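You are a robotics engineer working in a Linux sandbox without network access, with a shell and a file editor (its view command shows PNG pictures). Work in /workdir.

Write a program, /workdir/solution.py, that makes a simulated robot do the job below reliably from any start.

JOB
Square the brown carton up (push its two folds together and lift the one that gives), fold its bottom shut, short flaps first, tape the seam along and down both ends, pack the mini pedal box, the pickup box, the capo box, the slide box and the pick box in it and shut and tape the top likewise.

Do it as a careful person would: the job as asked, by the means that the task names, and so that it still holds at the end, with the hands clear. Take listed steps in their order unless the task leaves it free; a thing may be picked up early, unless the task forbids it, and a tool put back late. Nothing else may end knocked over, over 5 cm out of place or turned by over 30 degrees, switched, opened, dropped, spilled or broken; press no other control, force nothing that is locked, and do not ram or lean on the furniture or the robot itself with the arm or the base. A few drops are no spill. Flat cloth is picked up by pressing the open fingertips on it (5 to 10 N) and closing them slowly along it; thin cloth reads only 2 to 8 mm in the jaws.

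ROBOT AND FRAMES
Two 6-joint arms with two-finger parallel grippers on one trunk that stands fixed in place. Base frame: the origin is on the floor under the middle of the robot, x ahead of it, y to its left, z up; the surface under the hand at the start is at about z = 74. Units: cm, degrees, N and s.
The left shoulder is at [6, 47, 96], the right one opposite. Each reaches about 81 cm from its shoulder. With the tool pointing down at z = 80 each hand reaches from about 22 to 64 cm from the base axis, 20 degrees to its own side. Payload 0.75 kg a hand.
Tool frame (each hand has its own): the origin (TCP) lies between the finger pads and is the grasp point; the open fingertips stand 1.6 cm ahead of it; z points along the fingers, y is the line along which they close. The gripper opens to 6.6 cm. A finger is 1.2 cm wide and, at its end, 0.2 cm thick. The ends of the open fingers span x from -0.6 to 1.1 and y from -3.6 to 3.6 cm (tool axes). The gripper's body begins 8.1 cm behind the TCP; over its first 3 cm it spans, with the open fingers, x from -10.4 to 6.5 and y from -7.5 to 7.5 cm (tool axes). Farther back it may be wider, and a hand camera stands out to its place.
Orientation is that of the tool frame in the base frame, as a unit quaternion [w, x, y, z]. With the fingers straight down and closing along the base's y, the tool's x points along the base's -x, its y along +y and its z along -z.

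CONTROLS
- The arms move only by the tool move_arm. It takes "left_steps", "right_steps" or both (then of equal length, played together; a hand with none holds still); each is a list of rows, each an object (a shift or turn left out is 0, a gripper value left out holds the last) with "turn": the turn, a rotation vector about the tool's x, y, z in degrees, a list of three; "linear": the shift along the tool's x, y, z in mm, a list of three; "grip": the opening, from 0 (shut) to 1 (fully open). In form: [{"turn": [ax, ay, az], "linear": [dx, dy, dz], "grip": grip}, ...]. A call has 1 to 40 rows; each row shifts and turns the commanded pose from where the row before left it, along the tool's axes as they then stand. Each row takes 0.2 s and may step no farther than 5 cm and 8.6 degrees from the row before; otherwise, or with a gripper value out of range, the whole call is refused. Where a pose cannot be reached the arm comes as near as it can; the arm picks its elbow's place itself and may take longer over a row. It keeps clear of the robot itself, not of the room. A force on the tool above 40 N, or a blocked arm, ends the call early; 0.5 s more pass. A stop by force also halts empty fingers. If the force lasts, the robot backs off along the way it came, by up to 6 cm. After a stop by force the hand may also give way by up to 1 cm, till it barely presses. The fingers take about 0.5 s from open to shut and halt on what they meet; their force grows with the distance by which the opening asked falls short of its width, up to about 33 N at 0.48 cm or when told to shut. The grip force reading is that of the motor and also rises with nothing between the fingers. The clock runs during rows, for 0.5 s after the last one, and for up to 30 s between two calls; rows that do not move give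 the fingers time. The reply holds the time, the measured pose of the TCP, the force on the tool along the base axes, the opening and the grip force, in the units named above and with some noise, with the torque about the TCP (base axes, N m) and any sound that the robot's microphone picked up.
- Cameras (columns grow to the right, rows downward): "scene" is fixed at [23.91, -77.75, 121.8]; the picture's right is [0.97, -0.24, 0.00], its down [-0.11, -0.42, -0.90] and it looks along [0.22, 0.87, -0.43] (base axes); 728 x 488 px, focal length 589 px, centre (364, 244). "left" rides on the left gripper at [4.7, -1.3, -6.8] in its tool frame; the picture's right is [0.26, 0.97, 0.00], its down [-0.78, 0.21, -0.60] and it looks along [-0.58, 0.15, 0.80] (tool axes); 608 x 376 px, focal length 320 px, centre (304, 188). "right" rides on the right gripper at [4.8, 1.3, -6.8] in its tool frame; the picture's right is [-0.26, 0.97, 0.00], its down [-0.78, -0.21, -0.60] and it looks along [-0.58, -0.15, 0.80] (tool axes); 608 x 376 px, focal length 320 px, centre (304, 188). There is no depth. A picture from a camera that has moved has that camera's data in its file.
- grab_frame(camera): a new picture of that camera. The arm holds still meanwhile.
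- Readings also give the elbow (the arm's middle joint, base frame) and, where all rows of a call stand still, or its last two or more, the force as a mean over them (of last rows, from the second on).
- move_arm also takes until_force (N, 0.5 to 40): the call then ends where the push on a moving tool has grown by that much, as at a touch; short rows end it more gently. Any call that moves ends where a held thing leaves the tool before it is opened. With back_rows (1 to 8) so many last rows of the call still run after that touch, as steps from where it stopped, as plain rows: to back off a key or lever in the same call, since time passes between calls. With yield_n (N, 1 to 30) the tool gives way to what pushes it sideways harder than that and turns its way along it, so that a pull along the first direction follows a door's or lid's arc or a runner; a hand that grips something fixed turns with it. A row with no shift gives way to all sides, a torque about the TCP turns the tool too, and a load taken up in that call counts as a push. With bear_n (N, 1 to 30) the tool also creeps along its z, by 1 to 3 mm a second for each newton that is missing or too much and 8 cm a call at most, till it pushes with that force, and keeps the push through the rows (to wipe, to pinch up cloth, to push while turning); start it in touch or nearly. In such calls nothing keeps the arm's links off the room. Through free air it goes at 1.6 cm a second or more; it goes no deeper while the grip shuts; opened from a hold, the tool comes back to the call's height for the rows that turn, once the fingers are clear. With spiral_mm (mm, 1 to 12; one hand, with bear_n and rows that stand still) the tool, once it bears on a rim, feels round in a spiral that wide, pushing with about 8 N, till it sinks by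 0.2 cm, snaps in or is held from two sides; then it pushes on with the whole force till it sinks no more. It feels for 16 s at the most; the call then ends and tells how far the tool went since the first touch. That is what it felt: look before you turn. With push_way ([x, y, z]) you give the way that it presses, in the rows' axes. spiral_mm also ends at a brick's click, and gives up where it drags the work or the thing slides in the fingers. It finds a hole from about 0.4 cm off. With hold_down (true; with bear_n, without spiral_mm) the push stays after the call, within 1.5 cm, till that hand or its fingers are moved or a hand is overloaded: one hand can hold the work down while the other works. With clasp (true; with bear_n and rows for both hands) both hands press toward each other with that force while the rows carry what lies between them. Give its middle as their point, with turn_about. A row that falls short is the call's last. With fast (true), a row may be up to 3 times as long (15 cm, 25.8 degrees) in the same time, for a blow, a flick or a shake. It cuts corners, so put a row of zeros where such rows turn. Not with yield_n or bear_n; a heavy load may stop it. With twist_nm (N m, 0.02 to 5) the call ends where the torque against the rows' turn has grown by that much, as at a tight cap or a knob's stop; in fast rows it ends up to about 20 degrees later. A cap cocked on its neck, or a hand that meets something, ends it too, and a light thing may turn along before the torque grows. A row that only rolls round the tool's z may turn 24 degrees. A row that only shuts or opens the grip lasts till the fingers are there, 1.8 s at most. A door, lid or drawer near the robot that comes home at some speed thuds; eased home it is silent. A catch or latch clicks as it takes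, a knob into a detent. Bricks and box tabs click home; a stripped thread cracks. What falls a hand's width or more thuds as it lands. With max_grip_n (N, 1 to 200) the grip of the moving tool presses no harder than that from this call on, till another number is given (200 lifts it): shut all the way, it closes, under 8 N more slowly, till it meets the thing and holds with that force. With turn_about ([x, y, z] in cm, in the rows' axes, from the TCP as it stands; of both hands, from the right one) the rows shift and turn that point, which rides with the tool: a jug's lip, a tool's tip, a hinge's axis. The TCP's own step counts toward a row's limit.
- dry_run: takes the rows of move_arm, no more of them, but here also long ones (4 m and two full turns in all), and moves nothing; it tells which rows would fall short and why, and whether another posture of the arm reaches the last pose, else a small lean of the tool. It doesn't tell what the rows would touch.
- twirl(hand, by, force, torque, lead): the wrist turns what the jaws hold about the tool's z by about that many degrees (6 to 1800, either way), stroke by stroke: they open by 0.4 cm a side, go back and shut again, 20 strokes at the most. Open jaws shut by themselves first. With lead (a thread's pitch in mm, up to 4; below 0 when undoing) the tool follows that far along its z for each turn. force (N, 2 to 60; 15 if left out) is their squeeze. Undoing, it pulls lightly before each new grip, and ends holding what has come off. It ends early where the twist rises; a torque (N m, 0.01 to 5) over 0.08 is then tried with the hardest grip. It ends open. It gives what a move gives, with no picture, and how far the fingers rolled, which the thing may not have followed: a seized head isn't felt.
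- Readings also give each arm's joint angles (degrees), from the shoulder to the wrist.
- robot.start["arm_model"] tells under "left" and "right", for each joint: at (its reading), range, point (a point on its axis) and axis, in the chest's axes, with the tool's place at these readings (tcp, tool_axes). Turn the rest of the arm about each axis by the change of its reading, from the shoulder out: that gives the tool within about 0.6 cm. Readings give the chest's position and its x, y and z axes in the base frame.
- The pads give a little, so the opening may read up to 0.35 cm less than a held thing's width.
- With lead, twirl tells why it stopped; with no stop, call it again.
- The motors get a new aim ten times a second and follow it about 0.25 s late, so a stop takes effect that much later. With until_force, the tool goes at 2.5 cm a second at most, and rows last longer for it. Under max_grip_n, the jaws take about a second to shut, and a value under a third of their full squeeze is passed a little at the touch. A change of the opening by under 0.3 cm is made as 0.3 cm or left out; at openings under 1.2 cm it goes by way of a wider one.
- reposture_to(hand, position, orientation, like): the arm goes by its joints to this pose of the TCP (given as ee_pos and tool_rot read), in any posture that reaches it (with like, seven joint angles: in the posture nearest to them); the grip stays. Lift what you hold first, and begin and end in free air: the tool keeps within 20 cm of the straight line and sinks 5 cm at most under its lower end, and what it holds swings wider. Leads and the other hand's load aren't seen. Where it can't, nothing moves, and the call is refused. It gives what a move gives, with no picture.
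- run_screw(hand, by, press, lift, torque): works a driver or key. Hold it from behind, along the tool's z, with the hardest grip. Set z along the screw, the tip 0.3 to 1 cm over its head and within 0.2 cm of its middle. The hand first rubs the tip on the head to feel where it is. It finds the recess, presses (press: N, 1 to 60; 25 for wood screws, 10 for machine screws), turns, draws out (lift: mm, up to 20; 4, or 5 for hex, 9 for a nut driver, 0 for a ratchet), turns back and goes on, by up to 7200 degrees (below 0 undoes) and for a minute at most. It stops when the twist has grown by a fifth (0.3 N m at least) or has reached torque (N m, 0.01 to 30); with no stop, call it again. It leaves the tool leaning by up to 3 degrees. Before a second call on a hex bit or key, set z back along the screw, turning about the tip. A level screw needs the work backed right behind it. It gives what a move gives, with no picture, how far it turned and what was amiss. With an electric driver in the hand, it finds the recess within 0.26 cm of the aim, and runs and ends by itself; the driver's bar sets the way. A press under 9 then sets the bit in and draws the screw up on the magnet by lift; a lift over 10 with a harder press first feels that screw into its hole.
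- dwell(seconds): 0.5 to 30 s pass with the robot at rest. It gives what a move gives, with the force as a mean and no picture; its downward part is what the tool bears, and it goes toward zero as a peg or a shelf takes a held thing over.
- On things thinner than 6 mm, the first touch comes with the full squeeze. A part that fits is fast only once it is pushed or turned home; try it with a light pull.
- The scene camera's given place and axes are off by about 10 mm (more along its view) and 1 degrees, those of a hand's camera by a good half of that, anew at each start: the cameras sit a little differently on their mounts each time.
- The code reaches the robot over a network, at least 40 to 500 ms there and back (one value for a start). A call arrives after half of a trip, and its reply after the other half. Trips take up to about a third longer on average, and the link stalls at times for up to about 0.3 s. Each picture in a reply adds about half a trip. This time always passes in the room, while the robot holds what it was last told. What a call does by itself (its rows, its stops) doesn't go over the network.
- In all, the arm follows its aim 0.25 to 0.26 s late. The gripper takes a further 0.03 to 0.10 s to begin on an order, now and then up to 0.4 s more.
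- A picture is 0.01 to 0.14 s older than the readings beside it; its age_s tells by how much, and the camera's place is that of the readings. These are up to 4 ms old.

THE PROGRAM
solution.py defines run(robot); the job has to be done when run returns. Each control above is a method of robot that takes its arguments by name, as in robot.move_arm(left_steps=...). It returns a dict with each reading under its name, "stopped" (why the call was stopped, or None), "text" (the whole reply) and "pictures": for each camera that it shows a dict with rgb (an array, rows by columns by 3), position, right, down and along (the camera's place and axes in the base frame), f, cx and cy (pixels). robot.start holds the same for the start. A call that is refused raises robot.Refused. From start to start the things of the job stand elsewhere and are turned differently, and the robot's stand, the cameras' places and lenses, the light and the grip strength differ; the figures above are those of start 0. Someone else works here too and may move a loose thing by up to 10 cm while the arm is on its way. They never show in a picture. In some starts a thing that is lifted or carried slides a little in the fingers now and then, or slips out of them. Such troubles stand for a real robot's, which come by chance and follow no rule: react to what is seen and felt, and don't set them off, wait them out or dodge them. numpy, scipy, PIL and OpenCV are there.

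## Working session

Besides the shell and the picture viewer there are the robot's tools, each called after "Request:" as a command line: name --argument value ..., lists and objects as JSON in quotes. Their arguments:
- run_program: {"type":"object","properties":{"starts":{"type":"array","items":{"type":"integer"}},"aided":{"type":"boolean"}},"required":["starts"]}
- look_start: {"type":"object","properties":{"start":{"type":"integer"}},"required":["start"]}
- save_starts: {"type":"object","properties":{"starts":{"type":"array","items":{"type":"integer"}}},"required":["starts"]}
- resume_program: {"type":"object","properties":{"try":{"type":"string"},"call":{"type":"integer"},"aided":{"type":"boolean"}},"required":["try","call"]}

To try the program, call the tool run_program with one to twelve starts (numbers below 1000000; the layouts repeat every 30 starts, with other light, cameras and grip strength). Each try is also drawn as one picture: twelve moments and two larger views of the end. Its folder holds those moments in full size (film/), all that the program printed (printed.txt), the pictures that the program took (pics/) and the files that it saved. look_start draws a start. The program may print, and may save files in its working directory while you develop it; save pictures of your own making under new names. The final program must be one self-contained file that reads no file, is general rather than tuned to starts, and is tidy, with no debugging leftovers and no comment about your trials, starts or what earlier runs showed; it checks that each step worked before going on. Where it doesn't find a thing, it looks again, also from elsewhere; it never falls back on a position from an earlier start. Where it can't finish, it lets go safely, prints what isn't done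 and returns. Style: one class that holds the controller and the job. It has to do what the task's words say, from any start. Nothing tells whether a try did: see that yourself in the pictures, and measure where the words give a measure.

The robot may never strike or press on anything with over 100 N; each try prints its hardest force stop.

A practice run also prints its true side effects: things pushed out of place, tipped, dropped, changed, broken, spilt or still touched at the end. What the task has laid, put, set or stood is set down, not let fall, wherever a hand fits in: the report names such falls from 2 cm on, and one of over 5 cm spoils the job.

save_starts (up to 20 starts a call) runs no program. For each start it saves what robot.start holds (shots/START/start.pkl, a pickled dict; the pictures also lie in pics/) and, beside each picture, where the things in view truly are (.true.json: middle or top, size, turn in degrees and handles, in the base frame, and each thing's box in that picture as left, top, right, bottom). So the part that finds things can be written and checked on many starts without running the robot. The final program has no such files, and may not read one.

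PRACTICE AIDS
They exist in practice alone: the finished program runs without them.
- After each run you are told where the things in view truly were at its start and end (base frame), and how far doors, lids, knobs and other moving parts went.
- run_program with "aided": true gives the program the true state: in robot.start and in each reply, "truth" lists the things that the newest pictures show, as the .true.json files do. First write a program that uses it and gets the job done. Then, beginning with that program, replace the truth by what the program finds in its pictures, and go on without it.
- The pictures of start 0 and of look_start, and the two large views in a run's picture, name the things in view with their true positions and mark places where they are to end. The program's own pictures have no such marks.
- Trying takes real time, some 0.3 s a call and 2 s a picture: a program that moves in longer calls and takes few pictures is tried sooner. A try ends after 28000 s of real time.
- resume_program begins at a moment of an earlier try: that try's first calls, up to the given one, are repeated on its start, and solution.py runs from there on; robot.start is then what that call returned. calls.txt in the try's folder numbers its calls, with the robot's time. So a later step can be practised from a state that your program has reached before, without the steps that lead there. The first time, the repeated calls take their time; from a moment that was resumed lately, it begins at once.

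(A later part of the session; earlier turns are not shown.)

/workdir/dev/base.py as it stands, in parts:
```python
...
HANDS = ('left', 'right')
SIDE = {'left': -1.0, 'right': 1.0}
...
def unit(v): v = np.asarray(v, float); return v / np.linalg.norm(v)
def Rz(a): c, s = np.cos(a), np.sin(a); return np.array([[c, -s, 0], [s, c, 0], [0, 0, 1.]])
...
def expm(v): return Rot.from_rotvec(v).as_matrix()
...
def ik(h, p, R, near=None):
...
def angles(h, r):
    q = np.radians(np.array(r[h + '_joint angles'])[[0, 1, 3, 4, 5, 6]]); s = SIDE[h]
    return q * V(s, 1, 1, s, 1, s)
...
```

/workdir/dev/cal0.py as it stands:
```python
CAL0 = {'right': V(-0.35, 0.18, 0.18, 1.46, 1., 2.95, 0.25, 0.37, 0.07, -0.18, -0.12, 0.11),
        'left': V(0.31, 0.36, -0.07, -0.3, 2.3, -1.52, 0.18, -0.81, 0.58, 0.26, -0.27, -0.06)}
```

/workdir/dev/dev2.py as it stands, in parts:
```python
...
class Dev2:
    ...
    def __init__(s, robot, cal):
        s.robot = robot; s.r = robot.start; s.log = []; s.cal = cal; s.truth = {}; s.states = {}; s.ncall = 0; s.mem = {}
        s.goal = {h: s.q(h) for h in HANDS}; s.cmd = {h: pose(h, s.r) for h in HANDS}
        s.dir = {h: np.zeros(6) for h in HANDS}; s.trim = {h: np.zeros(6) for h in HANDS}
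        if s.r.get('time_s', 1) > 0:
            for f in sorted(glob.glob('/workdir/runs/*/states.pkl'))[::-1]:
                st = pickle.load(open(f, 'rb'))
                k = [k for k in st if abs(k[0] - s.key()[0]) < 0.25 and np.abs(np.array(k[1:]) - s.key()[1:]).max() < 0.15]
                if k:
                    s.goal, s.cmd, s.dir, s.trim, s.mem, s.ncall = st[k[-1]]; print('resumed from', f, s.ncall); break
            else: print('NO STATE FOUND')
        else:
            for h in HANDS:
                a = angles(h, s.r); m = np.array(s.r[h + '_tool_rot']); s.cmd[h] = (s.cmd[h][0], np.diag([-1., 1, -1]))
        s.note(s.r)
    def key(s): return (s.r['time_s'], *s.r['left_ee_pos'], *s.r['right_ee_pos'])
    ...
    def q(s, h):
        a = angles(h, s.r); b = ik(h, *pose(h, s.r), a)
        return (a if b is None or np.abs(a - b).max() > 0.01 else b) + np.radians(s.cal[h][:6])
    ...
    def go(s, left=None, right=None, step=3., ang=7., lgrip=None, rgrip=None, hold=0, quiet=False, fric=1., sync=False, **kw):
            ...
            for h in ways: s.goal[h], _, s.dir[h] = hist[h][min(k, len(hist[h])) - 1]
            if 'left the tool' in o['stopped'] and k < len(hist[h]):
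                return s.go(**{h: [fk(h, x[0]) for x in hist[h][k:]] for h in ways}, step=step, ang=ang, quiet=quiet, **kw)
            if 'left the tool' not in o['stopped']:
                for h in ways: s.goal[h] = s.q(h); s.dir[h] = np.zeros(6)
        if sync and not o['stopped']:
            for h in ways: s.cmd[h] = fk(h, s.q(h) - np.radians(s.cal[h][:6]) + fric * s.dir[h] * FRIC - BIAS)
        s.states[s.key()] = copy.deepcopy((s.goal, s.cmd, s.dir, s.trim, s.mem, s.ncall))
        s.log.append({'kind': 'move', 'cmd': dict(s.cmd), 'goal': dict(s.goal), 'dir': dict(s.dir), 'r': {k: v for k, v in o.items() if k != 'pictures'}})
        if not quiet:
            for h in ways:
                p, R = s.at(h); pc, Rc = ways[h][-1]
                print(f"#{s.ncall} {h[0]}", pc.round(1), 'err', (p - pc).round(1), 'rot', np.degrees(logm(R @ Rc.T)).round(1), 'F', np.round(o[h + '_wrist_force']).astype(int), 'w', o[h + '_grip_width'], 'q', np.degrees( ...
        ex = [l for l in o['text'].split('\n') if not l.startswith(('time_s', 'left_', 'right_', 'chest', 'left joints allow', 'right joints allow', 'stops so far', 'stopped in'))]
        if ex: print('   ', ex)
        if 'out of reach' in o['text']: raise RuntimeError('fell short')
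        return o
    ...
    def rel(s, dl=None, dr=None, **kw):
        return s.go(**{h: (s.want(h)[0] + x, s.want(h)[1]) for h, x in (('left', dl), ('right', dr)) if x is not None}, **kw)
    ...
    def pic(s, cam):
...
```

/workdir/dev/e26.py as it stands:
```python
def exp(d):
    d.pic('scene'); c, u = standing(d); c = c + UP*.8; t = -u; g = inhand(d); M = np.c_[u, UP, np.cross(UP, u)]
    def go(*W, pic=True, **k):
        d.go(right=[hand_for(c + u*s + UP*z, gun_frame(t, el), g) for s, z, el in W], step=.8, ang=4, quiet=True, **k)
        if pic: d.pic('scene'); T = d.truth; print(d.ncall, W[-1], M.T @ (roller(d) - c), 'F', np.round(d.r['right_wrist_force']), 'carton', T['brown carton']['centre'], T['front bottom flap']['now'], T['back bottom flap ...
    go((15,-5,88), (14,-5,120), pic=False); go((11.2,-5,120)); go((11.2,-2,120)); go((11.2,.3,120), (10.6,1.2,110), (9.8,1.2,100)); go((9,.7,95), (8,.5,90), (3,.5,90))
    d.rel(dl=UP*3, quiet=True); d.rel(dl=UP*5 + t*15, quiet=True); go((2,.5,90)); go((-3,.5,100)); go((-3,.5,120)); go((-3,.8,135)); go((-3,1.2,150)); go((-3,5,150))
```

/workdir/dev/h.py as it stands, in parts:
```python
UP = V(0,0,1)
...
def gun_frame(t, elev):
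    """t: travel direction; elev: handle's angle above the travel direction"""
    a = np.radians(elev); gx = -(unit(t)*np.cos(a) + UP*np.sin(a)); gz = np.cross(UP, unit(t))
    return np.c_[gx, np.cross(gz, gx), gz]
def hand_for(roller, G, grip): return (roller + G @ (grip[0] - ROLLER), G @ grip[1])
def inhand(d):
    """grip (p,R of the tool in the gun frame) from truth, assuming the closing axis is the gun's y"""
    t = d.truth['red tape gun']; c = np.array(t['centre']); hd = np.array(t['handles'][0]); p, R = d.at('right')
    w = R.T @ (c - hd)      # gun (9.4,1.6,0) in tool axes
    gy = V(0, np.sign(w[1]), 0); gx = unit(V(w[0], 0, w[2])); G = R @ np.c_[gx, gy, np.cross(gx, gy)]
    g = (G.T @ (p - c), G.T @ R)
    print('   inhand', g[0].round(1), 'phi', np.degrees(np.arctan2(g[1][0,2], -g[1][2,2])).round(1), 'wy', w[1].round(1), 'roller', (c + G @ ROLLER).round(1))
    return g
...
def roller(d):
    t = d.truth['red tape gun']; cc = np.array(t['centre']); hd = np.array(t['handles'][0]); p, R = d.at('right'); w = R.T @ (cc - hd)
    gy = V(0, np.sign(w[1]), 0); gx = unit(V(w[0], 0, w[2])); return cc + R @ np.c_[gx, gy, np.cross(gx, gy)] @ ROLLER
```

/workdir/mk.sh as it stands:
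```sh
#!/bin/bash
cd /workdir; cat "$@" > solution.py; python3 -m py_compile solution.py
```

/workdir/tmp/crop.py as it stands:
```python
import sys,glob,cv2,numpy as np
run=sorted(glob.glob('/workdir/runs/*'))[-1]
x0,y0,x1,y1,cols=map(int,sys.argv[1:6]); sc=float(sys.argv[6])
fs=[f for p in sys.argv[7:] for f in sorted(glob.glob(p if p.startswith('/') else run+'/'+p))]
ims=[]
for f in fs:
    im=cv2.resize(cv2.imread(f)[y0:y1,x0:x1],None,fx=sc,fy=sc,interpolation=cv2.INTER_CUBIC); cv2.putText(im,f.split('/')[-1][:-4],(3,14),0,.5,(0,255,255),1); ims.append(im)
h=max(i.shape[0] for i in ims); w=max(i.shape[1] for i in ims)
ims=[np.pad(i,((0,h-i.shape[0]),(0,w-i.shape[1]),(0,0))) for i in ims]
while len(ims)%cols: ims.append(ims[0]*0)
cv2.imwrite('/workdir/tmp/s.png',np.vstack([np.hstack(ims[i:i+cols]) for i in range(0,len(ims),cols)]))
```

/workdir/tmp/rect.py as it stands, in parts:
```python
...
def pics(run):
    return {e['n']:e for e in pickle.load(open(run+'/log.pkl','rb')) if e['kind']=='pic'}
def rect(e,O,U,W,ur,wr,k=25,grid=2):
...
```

Request:
resume_program --try "034_start0" --call 136 --aided true

```text
start 0: the program ran to its end; ended at 293 s after 1 calls; force stops 0; side effects: order carton back bottom is still touched; order carton front bottom is still touched; order gun is still touched; picture: runs/036_start0/film.png
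truly, at the start (base frame, cm): brown carton middle [43.8, -6.6, 74.2], turned -98.0 degrees; mini pedal box middle [48.1, 26.8, 76.6], turned -7.0 degrees; brown carton inside top [39.4, -6.0, 82.3], turned -98.0 degrees; pickup box middle [62.0, 25.0, 76.0], turned -7.0 degrees; capo box middle [44.0, 18.0, 75.6], turned -9.0 degrees; slide box middle [54.7, 16.7, 76.0], turned -9.0 degrees; pick box middle [64.4, 15.5, 75.4], turned -6.0 degrees; brown carton front bottom flap middle [34.8, -5.3, 74.2], turned to 0.0 degrees (shut 90.0, open 0.0); brown carton left bottom flap middle [35.6, -2.4, 74.8], turned to 0.0 degrees (shut 90.0, open 0.0); brown carton back bottom flap middle [32.5, -21.2, 75.1], turned to 0.0 degrees (shut 90.0, open 0.0); brown carton left wall middle [44.2, -3.7, 74.8], turned to 2.0 degrees (shut 90.0, open 0.0); brown carton back wall middle [41.5, -22.5, 75.1], turned to 178.0 degrees (shut 90.0, open 0.0); brown carton right bottom flap middle [32.4, -24.2, 74.5], turned to -0.0 degrees (shut 90.0, open 0.0); brown carton right wall middle [41.1, -25.5, 74.5], turned to 2.0 degrees (shut 90.0, open 0.0); brown carton left top flap middle [52.9, -4.9, 74.8], turned to 0.0 degrees (shut 90.0, open 0.0); brown carton front top flap middle [52.9, -8.0, 74.2], turned to 0.0 degrees (shut 90.0, open 0.0)
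truly, at the end (base frame, cm): brown carton middle [31.0, -9.7, 87.1], turned -87.0 degrees; brown carton inside top [39.2, -9.3, 91.6], turned -87.0 degrees; pickup box middle [62.1, 25.2, 76.0], turned -8.0 degrees; pick box middle [64.4, 15.6, 75.4], turned -7.0 degrees; brown carton left bottom flap middle [38.7, -2.5, 91.6], turned to 93.4 degrees (shut 90.0, open 0.0); brown carton front bottom flap middle [35.1, -9.5, 92.2], turned to 90.4 degrees (shut 90.0, open 0.0); brown carton back bottom flap middle [43.3, -9.7, 92.2], turned to 90.0 degrees (shut 90.0, open 0.0); red tape gun middle [40.1, -27.7, 101.6], turned -85.0 degrees; brown carton back wall middle [47.4, -9.5, 87.1], turned to 92.1 degrees (shut 90.0, open 0.0); brown carton right bottom flap middle [39.7, -16.7, 91.7], turned to 92.1 degrees (shut 90.0, open 0.0); brown carton right wall middle [39.7, -20.8, 87.1], turned to 87.9 degrees (shut 90.0, open 0.0); brown carton back top flap middle [47.3, -9.5, 78.0], turned to 1.7 degrees (shut 90.0, open 0.0); brown carton front top flap middle [31.0, -9.7, 78.0], turned to 0.4 degrees (shut 90.0, open 0.0); brown carton right top flap middle [39.7, -20.8, 78.4], turned to 0.0 degrees (shut 90.0, open 0.0); carton leaflet middle [71.6, -13.4, 87.3], turned -90.0 degrees; blue order tray middle [54.7, 21.6, 74.6], turned -98.0 degrees
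truly, parts that move: brown carton front bottom flap turns from 90 (shut) to 0 (open) degrees: 0 at the start, 0 to 90.4 on the way, 90.4 at the end; brown carton left bottom flap turns from 90 (shut) to 0 (open) degrees: 0 at the start, 0 to 93.4 on the way, 93.4 at the end; brown carton back bottom flap turns from 90 (shut) to 0 (open) degrees: 0 at the start, 0 to 90 on the way, 90 at the end; brown carton left wall turns from 90 (shut) to 0 (open) degrees: 2 at the start, 2 to 2 on the way, 2 at the end; brown carton back wall turns from 90 (shut) to 0 (open) degrees: 178 at the start, 92.1 to 178 on the way, 92.1 at the end; brown carton right bottom flap turns from 90 (shut) to 0 (open) degrees: -0 at the start, -0 to 92.1 on the way, 92.1 at the end; brown carton right wall turns from 90 (shut) to 0 (open) degrees: 2 at the start, 2 to 87.9 on the way, 87.9 at the end; brown carton left top flap turns from 90 (shut) to 0 (open) degrees: 0 at the start, 0 to 0 on the way, 0 at the end
resumed from /workdir/runs/034_start0/states.pkl 136
raceback (most recent call last):
  File "solution.py", line 251, in run
    try: exp(d)
         ~~~^^^
  File "solution.py", line 357, in exp
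    d.pic('scene'); c, u = standing(d); c = c + UP*.8; t = -u; g = inhand(d); M = np.c_[u, UP, np.cross(UP, u)]
                           ~~~~~~~~^^^
  File "solution.py", line 343, in standing
    L, R = hinge(d, 'left ' + end)[0], hinge(d, 'right ' + end)[0]; u = R - L; u[2] = 0
           ~~~~~^^^^^^^^^^^^^^^^^^
  File "solution.py", line 336, in hinge
    t = d.truth[name + ' flap']; ax = unit(t['axis']); P = np.array(t['pivot']); r = np.array(t['centre']) - P; r = unit(r - ax*(r@ax))
        ~~~~~~~^^^^^^^^^^^^^^^^
KeyError: 'left bottom flap'
```

```bash
cd /workdir; python tmp/crop.py 280 150 460 330 5 1.7 'p14*s.png' 'p1[56]*s.png'
```

```text
Traceback (most recent call last):
  File "/workdir/tmp/crop.py", line 8, in <module>
    h=max(i.shape[0] for i in ims); w=max(i.shape[1] for i in ims)
ValueError: max() iterable argument is empty
```

View /workdir/tmp/s.png

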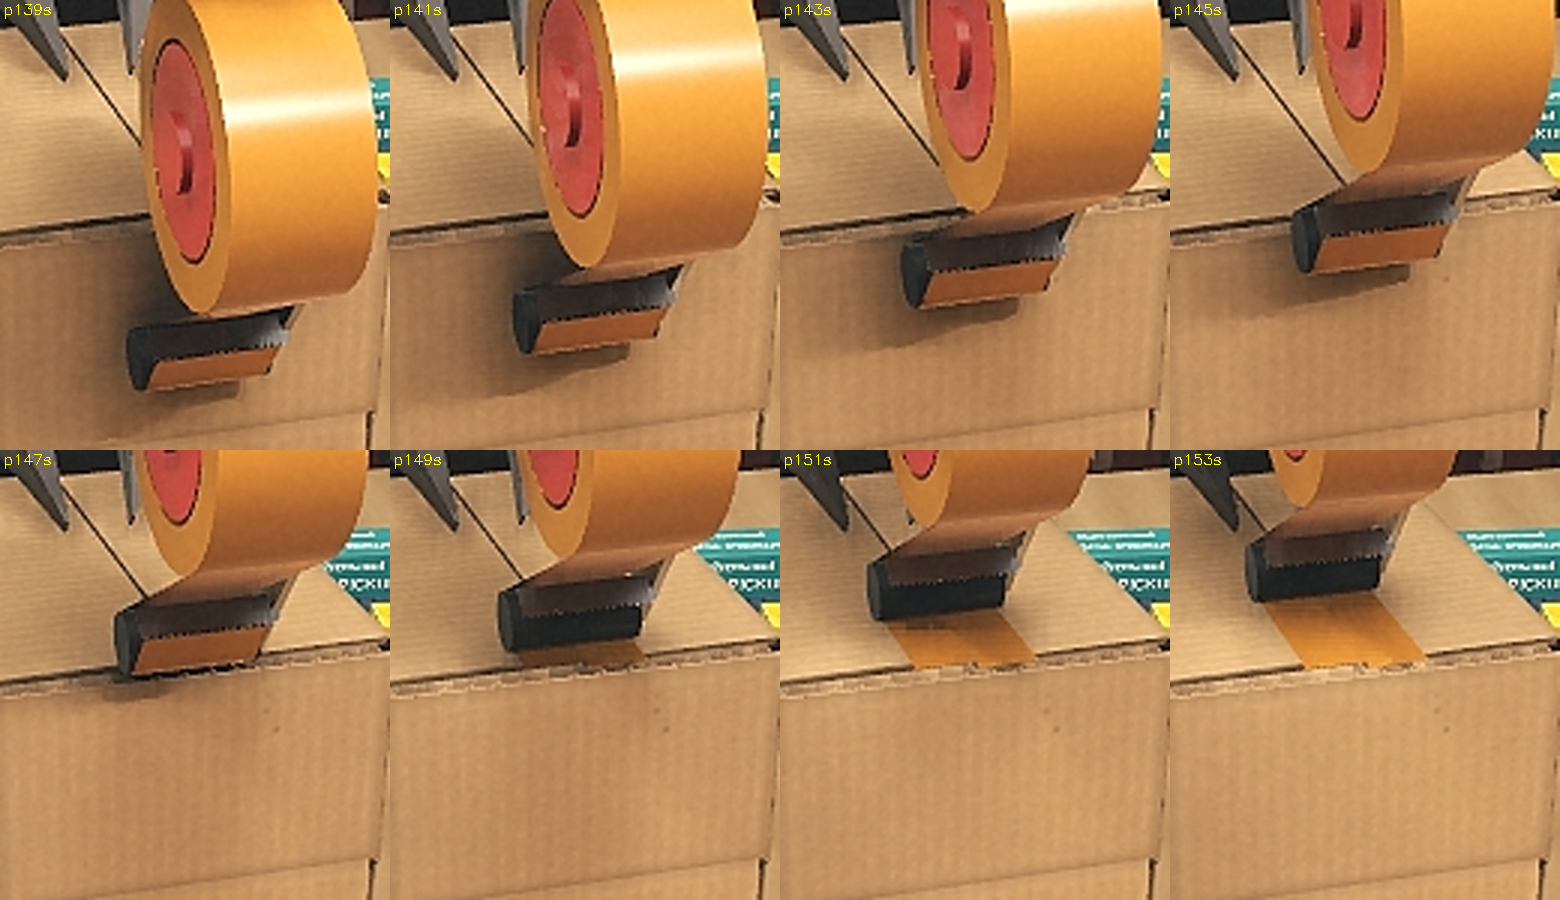

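```bash
cd /workdir; cat >> dev/h.py <<'E'
def standing(d, end='bottom'):
    """centre at the upper short hinges' height, u (toward the right wall), from truth"""
    now = {t['name'].replace('brown carton ', ''): t for t in d.last_truth}
    ax = [np.array(now[k]['axis']) * s for k, s in (('front bottom flap', -1), ('front top flap', 1), ('back bottom flap', 1), ('back top flap', -1)) if k in now]
    u = np.mean(ax, 0); u[2] = 0; u = unit(u)
    c = np.mean([np.array(now[k]['centre']) + u*s for k, s in (('left wall', 11.15), ('right wall', -11.15)) if k in now], 0)
    return c + UP*4.7, u
E
./mk.sh dev/base.py dev/cal0.py dev/dev2.py dev/h.py dev/e26.py
```

```text
(no output)
```

Request:
resume_program --try "034_start0" --call 136 --aided true

```text
start 0: the program ran to its end; ended at 293 s after 1 calls; force stops 0; side effects: order carton back bottom is still touched; order carton front bottom is still touched; order gun is still touched; picture: runs/037_start0/film.png
truly, at the start (base frame, cm): brown carton middle [43.8, -6.6, 74.2], turned -98.0 degrees; mini pedal box middle [48.1, 26.8, 76.6], turned -7.0 degrees; brown carton inside top [39.4, -6.0, 82.3], turned -98.0 degrees; pickup box middle [62.0, 25.0, 76.0], turned -7.0 degrees; capo box middle [44.0, 18.0, 75.6], turned -9.0 degrees; slide box middle [54.7, 16.7, 76.0], turned -9.0 degrees; pick box middle [64.4, 15.5, 75.4], turned -6.0 degrees; brown carton front bottom flap middle [34.8, -5.3, 74.2], turned to 0.0 degrees (shut 90.0, open 0.0); brown carton left bottom flap middle [35.6, -2.4, 74.8], turned to 0.0 degrees (shut 90.0, open 0.0); brown carton back bottom flap middle [32.5, -21.2, 75.1], turned to 0.0 degrees (shut 90.0, open 0.0); brown carton left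 wall middle [44.2, -3.7, 74.8], turned to 2.0 degrees (shut 90.0, open 0.0); brown carton back wall middle [41.5, -22.5, 75.1], turned to 178.0 degrees (shut 90.0, open 0.0); brown carton right bottom flap middle [32.4, -24.2, 74.5], turned to -0.0 degrees (shut 90.0, open 0.0); brown carton right wall middle [41.1, -25.5, 74.5], turned to 2.0 degrees (shut 90.0, open 0.0); brown carton left top flap middle [52.9, -4.9, 74.8], turned to 0.0 degrees (shut 90.0, open 0.0); brown carton front top flap middle [52.9, -8.0, 74.2], turned to 0.0 degrees (shut 90.0, open 0.0)
truly, at the end (base frame, cm): brown carton middle [31.0, -9.7, 87.1], turned -87.0 degrees; brown carton inside top [39.2, -9.3, 91.6], turned -87.0 degrees; pickup box middle [62.1, 25.2, 76.0], turned -8.0 degrees; pick box middle [64.4, 15.6, 75.4], turned -7.0 degrees; brown carton left bottom flap middle [38.7, -2.5, 91.6], turned to 93.4 degrees (shut 90.0, open 0.0); brown carton front bottom flap middle [35.1, -9.5, 92.2], turned to 90.4 degrees (shut 90.0, open 0.0); brown carton back bottom flap middle [43.3, -9.7, 92.2], turned to 90.0 degrees (shut 90.0, open 0.0); red tape gun middle [40.1, -27.7, 101.6], turned -85.0 degrees; brown carton back wall middle [47.4, -9.5, 87.1], turned to 92.1 degrees (shut 90.0, open 0.0); brown carton right bottom flap middle [39.7, -16.7, 91.7], turned to 92.1 degrees (shut 90.0, open 0.0); brown carton right wall middle [39.7, -20.8, 87.1], turned to 87.9 degrees (shut 90.0, open 0.0); brown carton back top flap middle [47.3, -9.5, 78.0], turned to 1.7 degrees (shut 90.0, open 0.0); brown carton front top flap middle [31.0, -9.7, 78.0], turned to 0.4 degrees (shut 90.0, open 0.0); brown carton right top flap middle [39.7, -20.8, 78.4], turned to 0.0 degrees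 (shut 90.0, open 0.0); carton leaflet middle [71.6, -13.4, 87.3], turned -90.0 degrees; blue order tray middle [54.7, 21.6, 74.6], turned -98.0 degrees
truly, parts that move: brown carton front bottom flap turns from 90 (shut) to 0 (open) degrees: 0 at the start, 0 to 90.4 on the way, 90.4 at the end; brown carton left bottom flap turns from 90 (shut) to 0 (open) degrees: 0 at the start, 0 to 93.4 on the way, 93.4 at the end; brown carton back bottom flap turns from 90 (shut) to 0 (open) degrees: 0 at the start, 0 to 90 on the way, 90 at the end; brown carton left wall turns from 90 (shut) to 0 (open) degrees: 2 at the start, 2 to 2 on the way, 2 at the end; brown carton back wall turns from 90 (shut) to 0 (open) degrees: 178 at the start, 92.1 to 178 on the way, 92.1 at the end; brown carton right bottom flap turns from 90 (shut) to 0 (open) degrees: -0 at the start, -0 to 92.1 on the way, 92.1 at the end; brown carton right wall turns from 90 (shut) to 0 (open) degrees: 2 at the start, 2 to 87.9 on the way, 87.9 at the end; brown carton left top flap turns from 90 (shut) to 0 (open) degrees: 0 at the start, 0 to 0 on the way, 0 at the end
resumed from /workdir/runs/034_start0/states.pkl 136
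   inhand [-5.  -1.8  0.4] phi 41.4 wy 1.6 roller [ 39.9 -23.3  87.4]
15,-5,88), (14,-5,120), pic=False); go((11.2,-5,120)); go((11.2,-2,120)); go((11.2,.3,120), (10.6,1.2,110), (9.8,1.2,100)); go((9,.7,95), (8,.5,90), (3,.5,90))
    ~~^^^^^^^^^^^^^^^^^^^^^^^^^^^^^^^^^^^^
  File "solution.py", line 366, in go
    d.go(right=[hand_for(c + u*s + UP*z, gun_frame(t, el), g) for s, z, el in W], step=.8, ang=4, quiet=True, **k)
    ~~~~^^^^^^^^^^^^^^^^^^^^^^^^^^^^^^^^^^^^^^^^^^^^^^^^^^^^^^^^^^^^^^^^^^^^^^^^^^^^^^^^^^^^^^^^^^^^^^^^^^^^^^^^^^
  File "solution.py", line 175, in go
    raise RuntimeError(f'unreachable {h} {p} {None if a is None else np.degrees(a)}')
RuntimeError: unreachable right [ 40.09 -35.94 102.45] [  14.11  -26.14  137.77   31.36   17.17 -181.87]
```

```bash
cd /workdir; python tmp/crop.py 280 150 460 330 5 1.7 'p14*s.png' 'p1[56]*s.png'
```

```text
Traceback (most recent call last):
  File "/workdir/tmp/crop.py", line 8, in <module>
    h=max(i.shape[0] for i in ims); w=max(i.shape[1] for i in ims)
ValueError: max() iterable argument is empty
```

View /workdir/tmp/s.png

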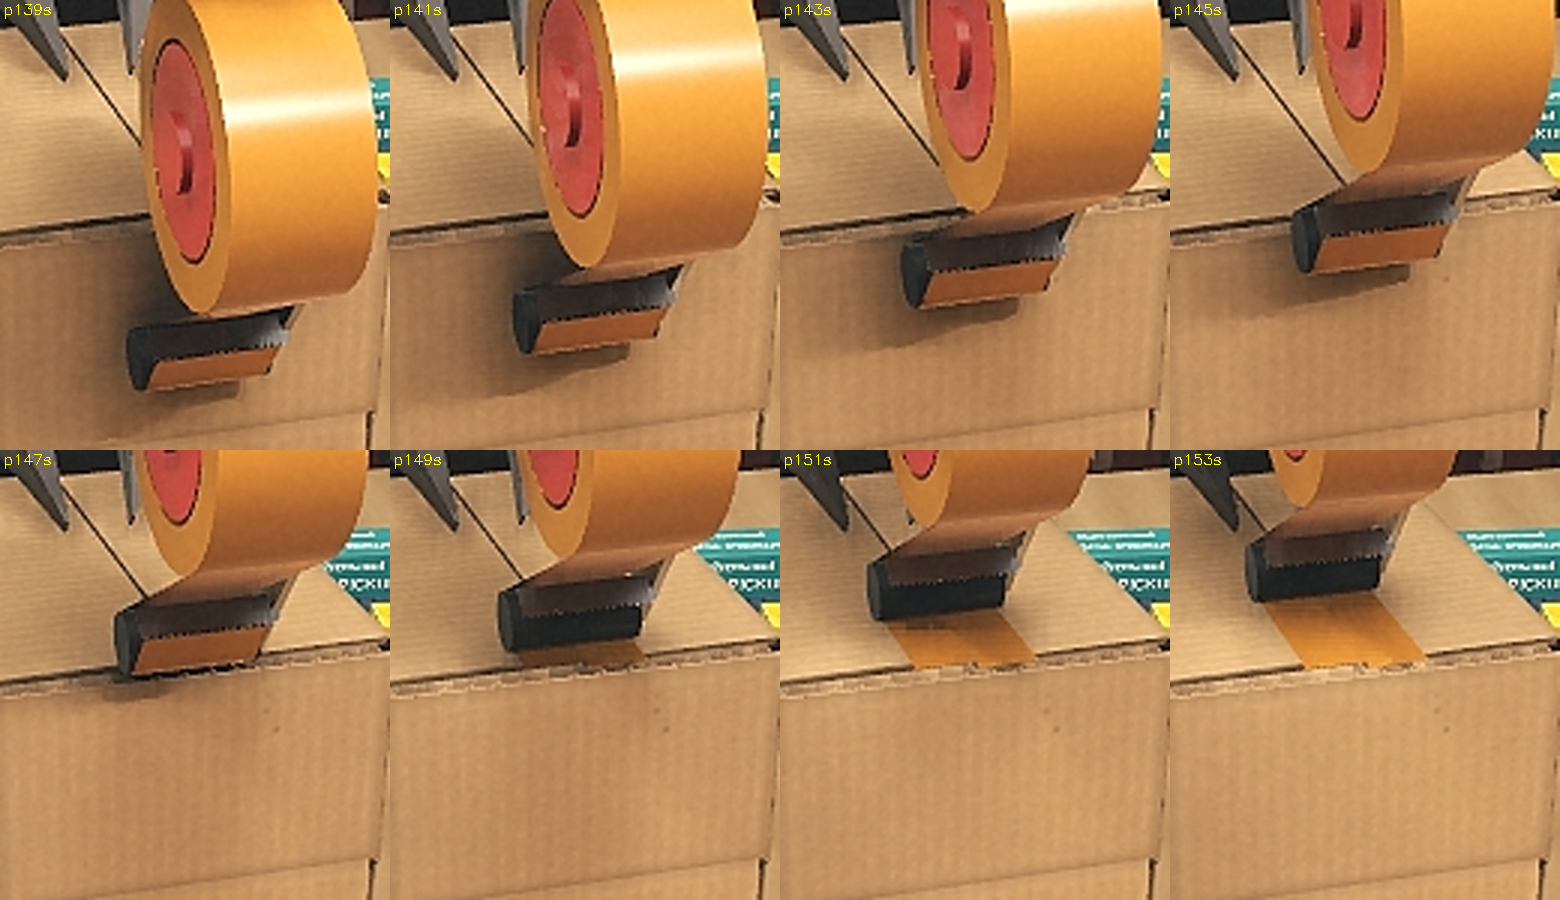

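```bash
cd /workdir; cat > tmp/mock.py <<'E'
"""python tmp/mock.py RUN CALL : run solution.py on a kinematic mock from that moment"""
import sys,glob,pickle,os,numpy as np
run=glob.glob('/workdir/runs/%s*'%sys.argv[1])[0]; n=int(sys.argv[2])
ns={}; exec(open('/workdir/solution.py').read(),ns); globals().update({k:ns[k] for k in 'fk ik pose angles expm HANDS SIDE Rot'.split()})
st=pickle.load(open(run+'/states.pkl','rb')); key=[k for k in st if st[k][5]==n][-1]
L=pickle.load(open(run+'/log.pkl','rb')); i=[i for i,e in enumerate(L) if e['kind']=='move' and e['r']['time_s']==key[0]][0]
pics=[e for e in L[i:] if e['kind']=='pic']+[e for e in L[:i][::-1] if e['kind']=='pic']
if not pics: pics=[e for e in pickle.load(open(glob.glob('/workdir/runs/%s*'%sys.argv[3])[0]+'/log.pkl','rb'))[::-1] if e['kind']=='pic']
class M:
    Refused=Exception
    def __init__(s): s.start=dict(L[i]['r']); s.r=dict(s.start); s.cmd=dict(st[key][1]); s.q={h:angles(h,s.r) for h in HANDS}; s.minp=99
    def fin(s):
        for h in HANDS:
            p,R=s.cmd[h]; x,y,z,w=Rot.from_matrix(R).as_quat(); s.r[h+'_ee_pos']=p.tolist(); s.r[h+'_tool_rot']=[w,x,y,z]
            s.r[h+'_joint angles']=np.insert(np.degrees(s.q[h])*[SIDE[h],1,1,SIDE[h],1,SIDE[h]],2,0).tolist()
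        s.r.update(stopped=None,text='',time_s=s.r['time_s']+1); s.r.pop('truth',None); return dict(s.r)
    def move_arm(s,**k):
        for h in HANDS:
            m=99
            for r in k.get(h+'_steps',[]):
                p,R=s.cmd[h]; s.cmd[h]=(p+R@np.array(r.get('linear',[0,0,0]))/10,R@expm(np.radians(r.get('turn',[0,0,0])))); a=ik(h,*s.cmd[h],s.q[h])
                if a is None: print('MOCK out of reach',h)
                else: s.q[h]=a; m=min(m,abs(np.degrees(a[4])))
            if m<12: print('MOCK near singular',h,round(m))
        return s.fin()
    def reposture_to(s,hand,position,orientation,like):
        s.cmd[hand]=(np.array(position),ns['Rq'](orientation)); s.q[hand]=angles(hand,{hand+'_joint angles':like}); return s.fin()
    def dwell(s,**k): return s.fin()
    def grab_frame(s,camera): return {'pictures':{camera:pics[0]['pic']},'truth':pics[0]['truth']}
os.makedirs('/tmp/mock',exist_ok=True); os.chdir('/tmp/mock')
import io,contextlib
b=io.StringIO()
with contextlib.redirect_stdout(b): ns['run'](M())
out=b.getvalue().split('\n'); print('\n'.join(l[:200] for l in out if len(sys.argv)>4 or any(k in l for k in('MOCK','Error','repost','NO STATE'))) or 'mock ok')
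E
sed -i 's/(14,-5,120), pic=False); go((11.2,-5,120)); go((11.2,-2,120)); go((11.2,.3,120), (10.6,1.2,110)/(14,-5,104), pic=False); go((11.2,-5,104)); go((11.2,-2,104)); go((11.2,.3,104), (10.6,1.2,104)/' dev/e26.py; ./mk.sh dev/base.py dev/cal0.py dev/dev2.py dev/h.py dev/e26.py; python tmp/mock.py 034 136
```

```text
MOCK near singular right 3
MOCK near singular right 2
```

Request:
resume_program --try "034_start0" --call 136 --aided true

```text
start 0: the program ran to its end; ended at 319 s after 21 calls; force stops 0; side effects: order gun is still touched; picture: runs/038_start0/film.png
truly, at the start (base frame, cm): brown carton middle [43.8, -6.6, 74.2], turned -98.0 degrees; mini pedal box middle [48.1, 26.8, 76.6], turned -7.0 degrees; brown carton inside top [39.4, -6.0, 82.3], turned -98.0 degrees; pickup box middle [62.0, 25.0, 76.0], turned -7.0 degrees; capo box middle [44.0, 18.0, 75.6], turned -9.0 degrees; slide box middle [54.7, 16.7, 76.0], turned -9.0 degrees; pick box middle [64.4, 15.5, 75.4], turned -6.0 degrees; brown carton front bottom flap middle [34.8, -5.3, 74.2], turned to 0.0 degrees (shut 90.0, open 0.0); brown carton left bottom flap middle [35.6, -2.4, 74.8], turned to 0.0 degrees (shut 90.0, open 0.0); brown carton back bottom flap middle [32.5, -21.2, 75.1], turned to 0.0 degrees (shut 90.0, open 0.0); brown carton left wall middle [44.2, -3.7, 74.8], turned to 2.0 degrees (shut 90.0, open 0.0); brown carton back wall middle [41.5, -22.5, 75.1], turned to 178.0 degrees (shut 90.0, open 0.0); brown carton right bottom flap middle [32.4, -24.2, 74.5], turned to -0.0 degrees (shut 90.0, open 0.0); brown carton right wall middle [41.1, -25.5, 74.5], turned to 2.0 degrees (shut 90.0, open 0.0); brown carton left top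 flap middle [52.9, -4.9, 74.8], turned to 0.0 degrees (shut 90.0, open 0.0); brown carton front top flap middle [52.9, -8.0, 74.2], turned to 0.0 degrees (shut 90.0, open 0.0)
truly, at the end (base frame, cm): brown carton middle [31.2, -9.7, 87.1], turned -87.0 degrees; brown carton inside top [39.3, -9.3, 91.6], turned -87.0 degrees; pickup box middle [62.1, 25.2, 76.0], turned -8.0 degrees; pick box middle [64.4, 15.6, 75.4], turned -7.0 degrees; red tape gun middle [39.9, -20.3, 100.9], turned 94.0 degrees; brown carton right bottom flap middle [39.8, -16.6, 91.7], turned to 92.1 degrees (shut 90.0, open 0.0); brown carton right wall middle [40.0, -20.7, 87.1], turned to 88.2 degrees (shut 90.0, open 0.0); brown carton back bottom flap middle [43.5, -9.5, 92.2], turned to 90.3 degrees (shut 90.0, open 0.0); brown carton front bottom flap middle [35.2, -9.5, 92.2], turned to 90.4 degrees (shut 90.0, open 0.0); brown carton back wall middle [47.5, -9.3, 87.1], turned to 91.8 degrees (shut 90.0, open 0.0); brown carton right top flap middle [39.9, -20.7, 78.4], turned to 0.0 degrees (shut 90.0, open 0.0); brown carton front top flap middle [31.1, -9.7, 78.0], turned to -0.4 degrees (shut 90.0, open 0.0); brown carton back top flap middle [47.4, -9.3, 78.0], turned to 2.4 degrees (shut 90.0, open 0.0); blue order tray middle [54.7, 21.6, 74.6], turned -98.0 degrees; carton leaflet middle [71.6, -13.4, 87.3], turned -90.0 degrees
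truly, parts that move: brown carton front bottom flap turns from 90 (shut) to 0 (open) degrees: 0 at the start, 0 to 90.4 on the way, 90.4 at the end; brown carton left bottom flap turns from 90 (shut) to 0 (open) degrees: 0 at the start, 0 to 0 on the way, 0 at the end; brown carton back bottom flap turns from 90 (shut) to 0 (open) degrees: 0 at the start, 0 to 90.3 on the way, 90.3 at the end; brown carton left wall turns from 90 (shut) to 0 (open) degrees: 2 at the start, 2 to 2 on the way, 2 at the end; brown carton back wall turns from 90 (shut) to 0 (open) degrees: 178 at the start, 91.8 to 178 on the way, 91.8 at the end; brown carton right bottom flap turns from 90 (shut) to 0 (open) degrees: -0 at the start, -0 to 92.1 on the way, 92.1 at the end; brown carton right wall turns from 90 (shut) to 0 (open) degrees: 2 at the start, 2 to 88.2 on the way, 88.2 at the end; brown carton left top flap turns from 90 (shut) to 0 (open) degrees: 0 at the start, 0 to 0 on the way, 0 at the end
resumed from /workdir/runs/034_start0/states.pkl 136
   inhand [-5.  -1.8  0.4] phi 41.4 wy 1.6 roller [ 39.9 -23.3  87.4]
140 (11.2, -5, 104) [12.6  -5.39  0.13] F [ -8. -10.  -8.] carton [31.0, -9.7, 87.1] 90.4 90.0
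142 (11.2, -2, 104) [12.43 -2.61 -0.41] F [  2.  -0. -13.] carton [31.0, -9.7, 87.1] 90.4 90.0
144 (9.8, 1.2, 100) [ 9.96  1.18 -0.07] F [-5. -7. -8.] carton [31.1, -9.7, 87.1] 90.4 90.1
    ['heard: rip, rip, rip']
146 (3, 0.5, 90) [3.13 1.09 0.06] F [ -4. -10.  -2.] carton [31.1, -9.7, 87.1] 90.4 90.3
150 (2, 0.5, 90) [2.1  1.1  0.01] F [ -4. -10.  -3.] carton [31.1, -9.7, 87.1] 90.4 90.3
    ['heard: rip']
152 (-3, 0.5, 100) [-3.21  0.92  0.07] F [ 6. 11.  6.] carton [31.1, -9.7, 87.1] 90.4 90.3
154 (-3, 0.5, 120) [-3.37  0.84 -0.03] F [ 7. 10.  2.] carton [31.1, -9.7, 87.1] 90.4 90.3
156 (-3, 0.8, 135) [-3.05  2.04 -0.09] F [7. 7. 5.] carton [31.1, -9.7, 87.1] 90.4 90.3
    ["right hand out of reach, approached as far as the arm can: row 1 (row 1: the arm can't take that pose from this posture; short by 0.7 cm and 1.0 degrees)"]
(-3,.5,100)); go((-3,.5,120)); go((-3,.8,135)); go((-3,1.2,150)); go((-3,5,150))
                                                                                                                                     ~~^^^^^^^^^^^^^^
  File "solution.py", line 366, in go
    d.go(right=[hand_for(c + u*s + UP*z, gun_frame(t, el), g) for s, z, el in W], step=.8, ang=4, quiet=True, **k)
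    ~~~~^^^^^^^^^^^^^^^^^^^^^^^^^^^^^^^^^^^^^^^^^^^^^^^^^^^^^^^^^^^^^^^^^^^^^^^^^^^^^^^^^^^^^^^^^^^^^^^^^^^^^^^^^^
  File "solution.py", line 209, in go
    if 'out of reach' in o['text']: raise RuntimeError('fell short')
                                    ^^^^^^^^^^^^^^^^^^^^^^^^^^^^^^^^
RuntimeError: fell short
```

```bash
cd /workdir; python tmp/crop.py 280 150 460 330 5 1.6 'p14*s.png' 'p1[56]*s.png'
```

```text
(no output)
```

View /workdir/tmp/s.png

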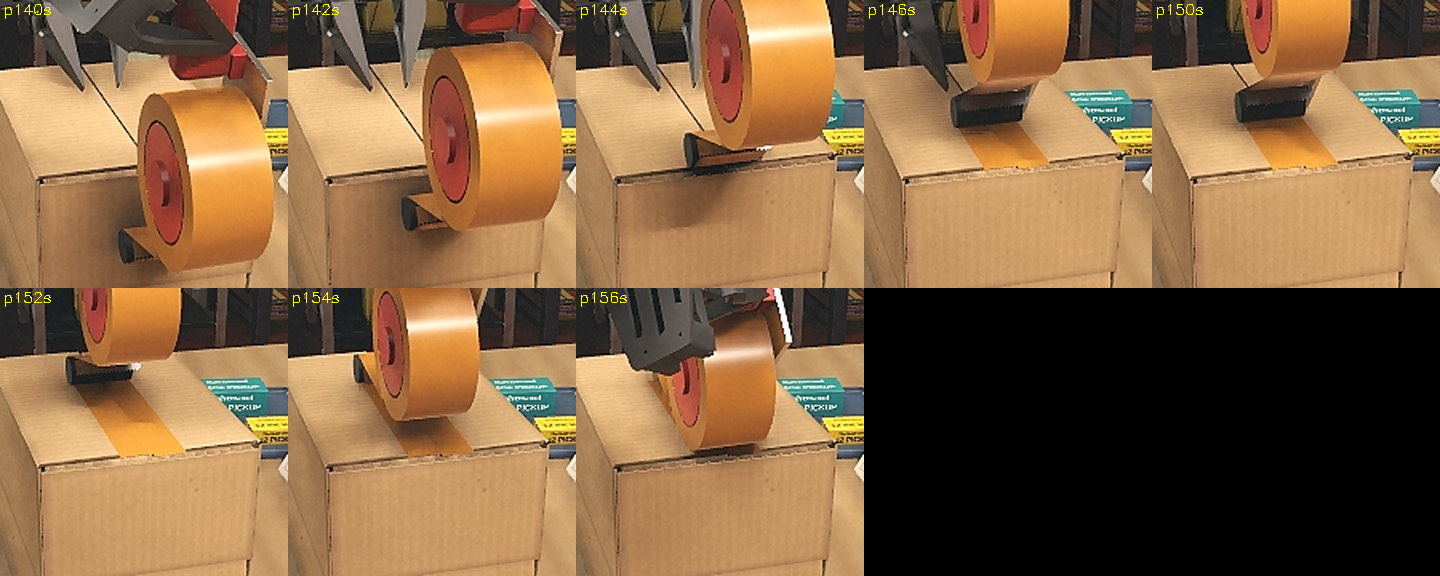

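```bash
cd /workdir
cat > dev/e27.py <<'E'
def exp(d):
    d.pic('scene'); c, u = standing(d); c = c + UP*.8; t = -u; g = inhand(d); M = np.c_[u, UP, np.cross(UP, u)]
    def go(*W, pic=False, yaw=0, **k):
        d.go(right=[hand_for(c + u*s + UP*z, gun_frame(Rz(np.radians(yaw)) @ t, el), g) for s, z, el in W], step=.8, ang=4, quiet=True, **k)
        print(d.ncall, W[-1], yaw, 'F', np.round(d.r['right_wrist_force']), 'T', d.r['right_ft_torque'])
        if pic: d.pic('scene'); T = d.truth; print('  ', M.T @ (roller(d) - c), 'carton', T['brown carton']['centre'])
    d.rel(dl=-UP*2 + u*.7)
    go((15,-5,88), (14.5,-5,102)); go((13.3,-5,102))
    for s in (12,11,10,9): go((s,-5,102), pic=s==9)
    for y in (5, 10, -5, -10): go((9.5,-5,102), yaw=y)
    go((9,-5,102)); go((9,-1,102), pic=True)
E
./mk.sh dev/base.py dev/cal0.py dev/dev2.py dev/h.py dev/e27.py; python tmp/mock.py 034 136
```

```text
mock ok
```

Request:
resume_program --try "034_start0" --call 136 --aided true

```text
start 0: the program ran to its end; ended at 310 s after 16 calls; force stops 0; side effects: order carton back bottom is still touched; order carton front bottom is still touched; order gun is still touched; picture: runs/039_start0/film.png
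truly, at the start (base frame, cm): brown carton middle [43.8, -6.6, 74.2], turned -98.0 degrees; mini pedal box middle [48.1, 26.8, 76.6], turned -7.0 degrees; brown carton inside top [39.4, -6.0, 82.3], turned -98.0 degrees; pickup box middle [62.0, 25.0, 76.0], turned -7.0 degrees; capo box middle [44.0, 18.0, 75.6], turned -9.0 degrees; slide box middle [54.7, 16.7, 76.0], turned -9.0 degrees; pick box middle [64.4, 15.5, 75.4], turned -6.0 degrees; brown carton front bottom flap middle [34.8, -5.3, 74.2], turned to 0.0 degrees (shut 90.0, open 0.0); brown carton left bottom flap middle [35.6, -2.4, 74.8], turned to 0.0 degrees (shut 90.0, open 0.0); brown carton back bottom flap middle [32.5, -21.2, 75.1], turned to 0.0 degrees (shut 90.0, open 0.0); brown carton left wall middle [44.2, -3.7, 74.8], turned to 2.0 degrees (shut 90.0, open 0.0); brown carton back wall middle [41.5, -22.5, 75.1], turned to 178.0 degrees (shut 90.0, open 0.0); brown carton right bottom flap middle [32.4, -24.2, 74.5], turned to -0.0 degrees (shut 90.0, open 0.0); brown carton right wall middle [41.1, -25.5, 74.5], turned to 2.0 degrees (shut 90.0, open 0.0); brown carton left top flap middle [52.9, -4.9, 74.8], turned to 0.0 degrees (shut 90.0, open 0.0); brown carton front top flap middle [52.9, -8.0, 74.2], turned to 0.0 degrees (shut 90.0, open 0.0)
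truly, at the end (base frame, cm): brown carton middle [31.0, -9.7, 87.1], turned -87.0 degrees; brown carton inside top [39.2, -9.3, 91.6], turned -87.0 degrees; pick box middle [64.4, 15.6, 75.4], turned -7.0 degrees; brown carton back bottom flap middle [43.3, -9.7, 92.2], turned to 89.8 degrees (shut 90.0, open 0.0); brown carton front bottom flap middle [35.1, -9.5, 92.2], turned to 90.4 degrees (shut 90.0, open 0.0); red tape gun middle [40.2, -28.0, 103.9], turned 120.0 degrees; brown carton right bottom flap middle [39.7, -16.7, 91.7], turned to 92.1 degrees (shut 90.0, open 0.0); brown carton back wall middle [47.4, -9.5, 87.1], turned to 92.1 degrees (shut 90.0, open 0.0); brown carton right wall middle [39.7, -20.8, 87.1], turned to 87.9 degrees (shut 90.0, open 0.0); brown carton back top flap middle [47.3, -9.5, 78.0], turned to 1.7 degrees (shut 90.0, open 0.0); brown carton front top flap middle [31.0, -9.7, 78.0], turned to 0.4 degrees (shut 90.0, open 0.0); brown carton right top flap middle [39.7, -20.8, 78.4], turned to 0.0 degrees (shut 90.0, open 0.0); carton leaflet middle [71.6, -13.4, 87.3], turned -90.0 degrees; blue order tray middle [54.7, 21.6, 74.6], turned -98.0 degrees
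truly, parts that move: brown carton front bottom flap turns from 90 (shut) to 0 (open) degrees: 0 at the start, 0 to 90.4 on the way, 90.4 at the end; brown carton left bottom flap turns from 90 (shut) to 0 (open) degrees: 0 at the start, 0 to 0 on the way, 0 at the end; brown carton back bottom flap turns from 90 (shut) to 0 (open) degrees: 0 at the start, 0 to 90 on the way, 89.8 at the end; brown carton left wall turns from 90 (shut) to 0 (open) degrees: 2 at the start, 2 to 2 on the way, 2 at the end; brown carton back wall turns from 90 (shut) to 0 (open) degrees: 178 at the start, 92.1 to 178 on the way, 92.1 at the end; brown carton right bottom flap turns from 90 (shut) to 0 (open) degrees: -0 at the start, -0 to 92.1 on the way, 92.1 at the end; brown carton right wall turns from 90 (shut) to 0 (open) degrees: 2 at the start, 2 to 87.9 on the way, 87.9 at the end; brown carton left top flap turns from 90 (shut) to 0 (open) degrees: 0 at the start, 0 to 0 on the way, 0 at the end
resumed from /workdir/runs/034_start0/states.pkl 136
   inhand [-5.  -1.8  0.4] phi 41.4 wy 1.6 roller [ 39.9 -23.3  87.4]
#138 l [38.8 -5.4 90.5] err [ 0.2 -0.5  3.4] rot [-3.2 -1.3  0.4] F [-5  7 14] w 2.93 q [-50  33  77 -46  35  69]
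139 (14.5, -5, 102) 0 F [ 8.  8. -0.] T [-0.15, 0.18, -0.15]
140 (13.3, -5, 102) 0 F [-7. -6. -8.] T [0.22, -0.15, 0.17]
141 (12, -5, 102) 0 F [-5. -8. -9.] T [0.05, -0.12, 0.14]
142 (11, -5, 102) 0 F [ -7. -13.  -8.] T [-0.33, -0.12, 0.25]
143 (10, -5, 102) 0 F [ -6. -12.  -8.] T [-0.58, -0.12, 0.2]
144 (9, -5, 102) 0 F [ -6. -14.  -7.] T [-0.73, -0.11, 0.21]
   [11.47 -5.73  0.31] carton [31.0, -9.7, 87.1]
146 (9.5, -5, 102) 5 F [ 9.  5. -2.] T [-0.88, 0.22, -0.24]
147 (9.5, -5, 102) 10 F [-10.  -9.  -8.] T [-1.02, 0.15, -0.11]
148 (9.5, -5, 102) -5 F [ -6. -12.  -7.] T [-0.43, -0.04, 0.32]
149 (9.5, -5, 102) -10 F [ -4. -13.  -8.] T [-0.53, -0.03, 0.31]
150 (9, -5, 102) 0 F [ 8.  6. -2.] T [-1.13, 0.12, -0.26]
    ['heard: rip']
151 (9, -1, 102) 0 F [  3.  -3. -13.] T [-0.62, -0.24, 0.14]
   [11.27 -1.78 -0.27] carton [31.0, -9.7, 87.1]
```

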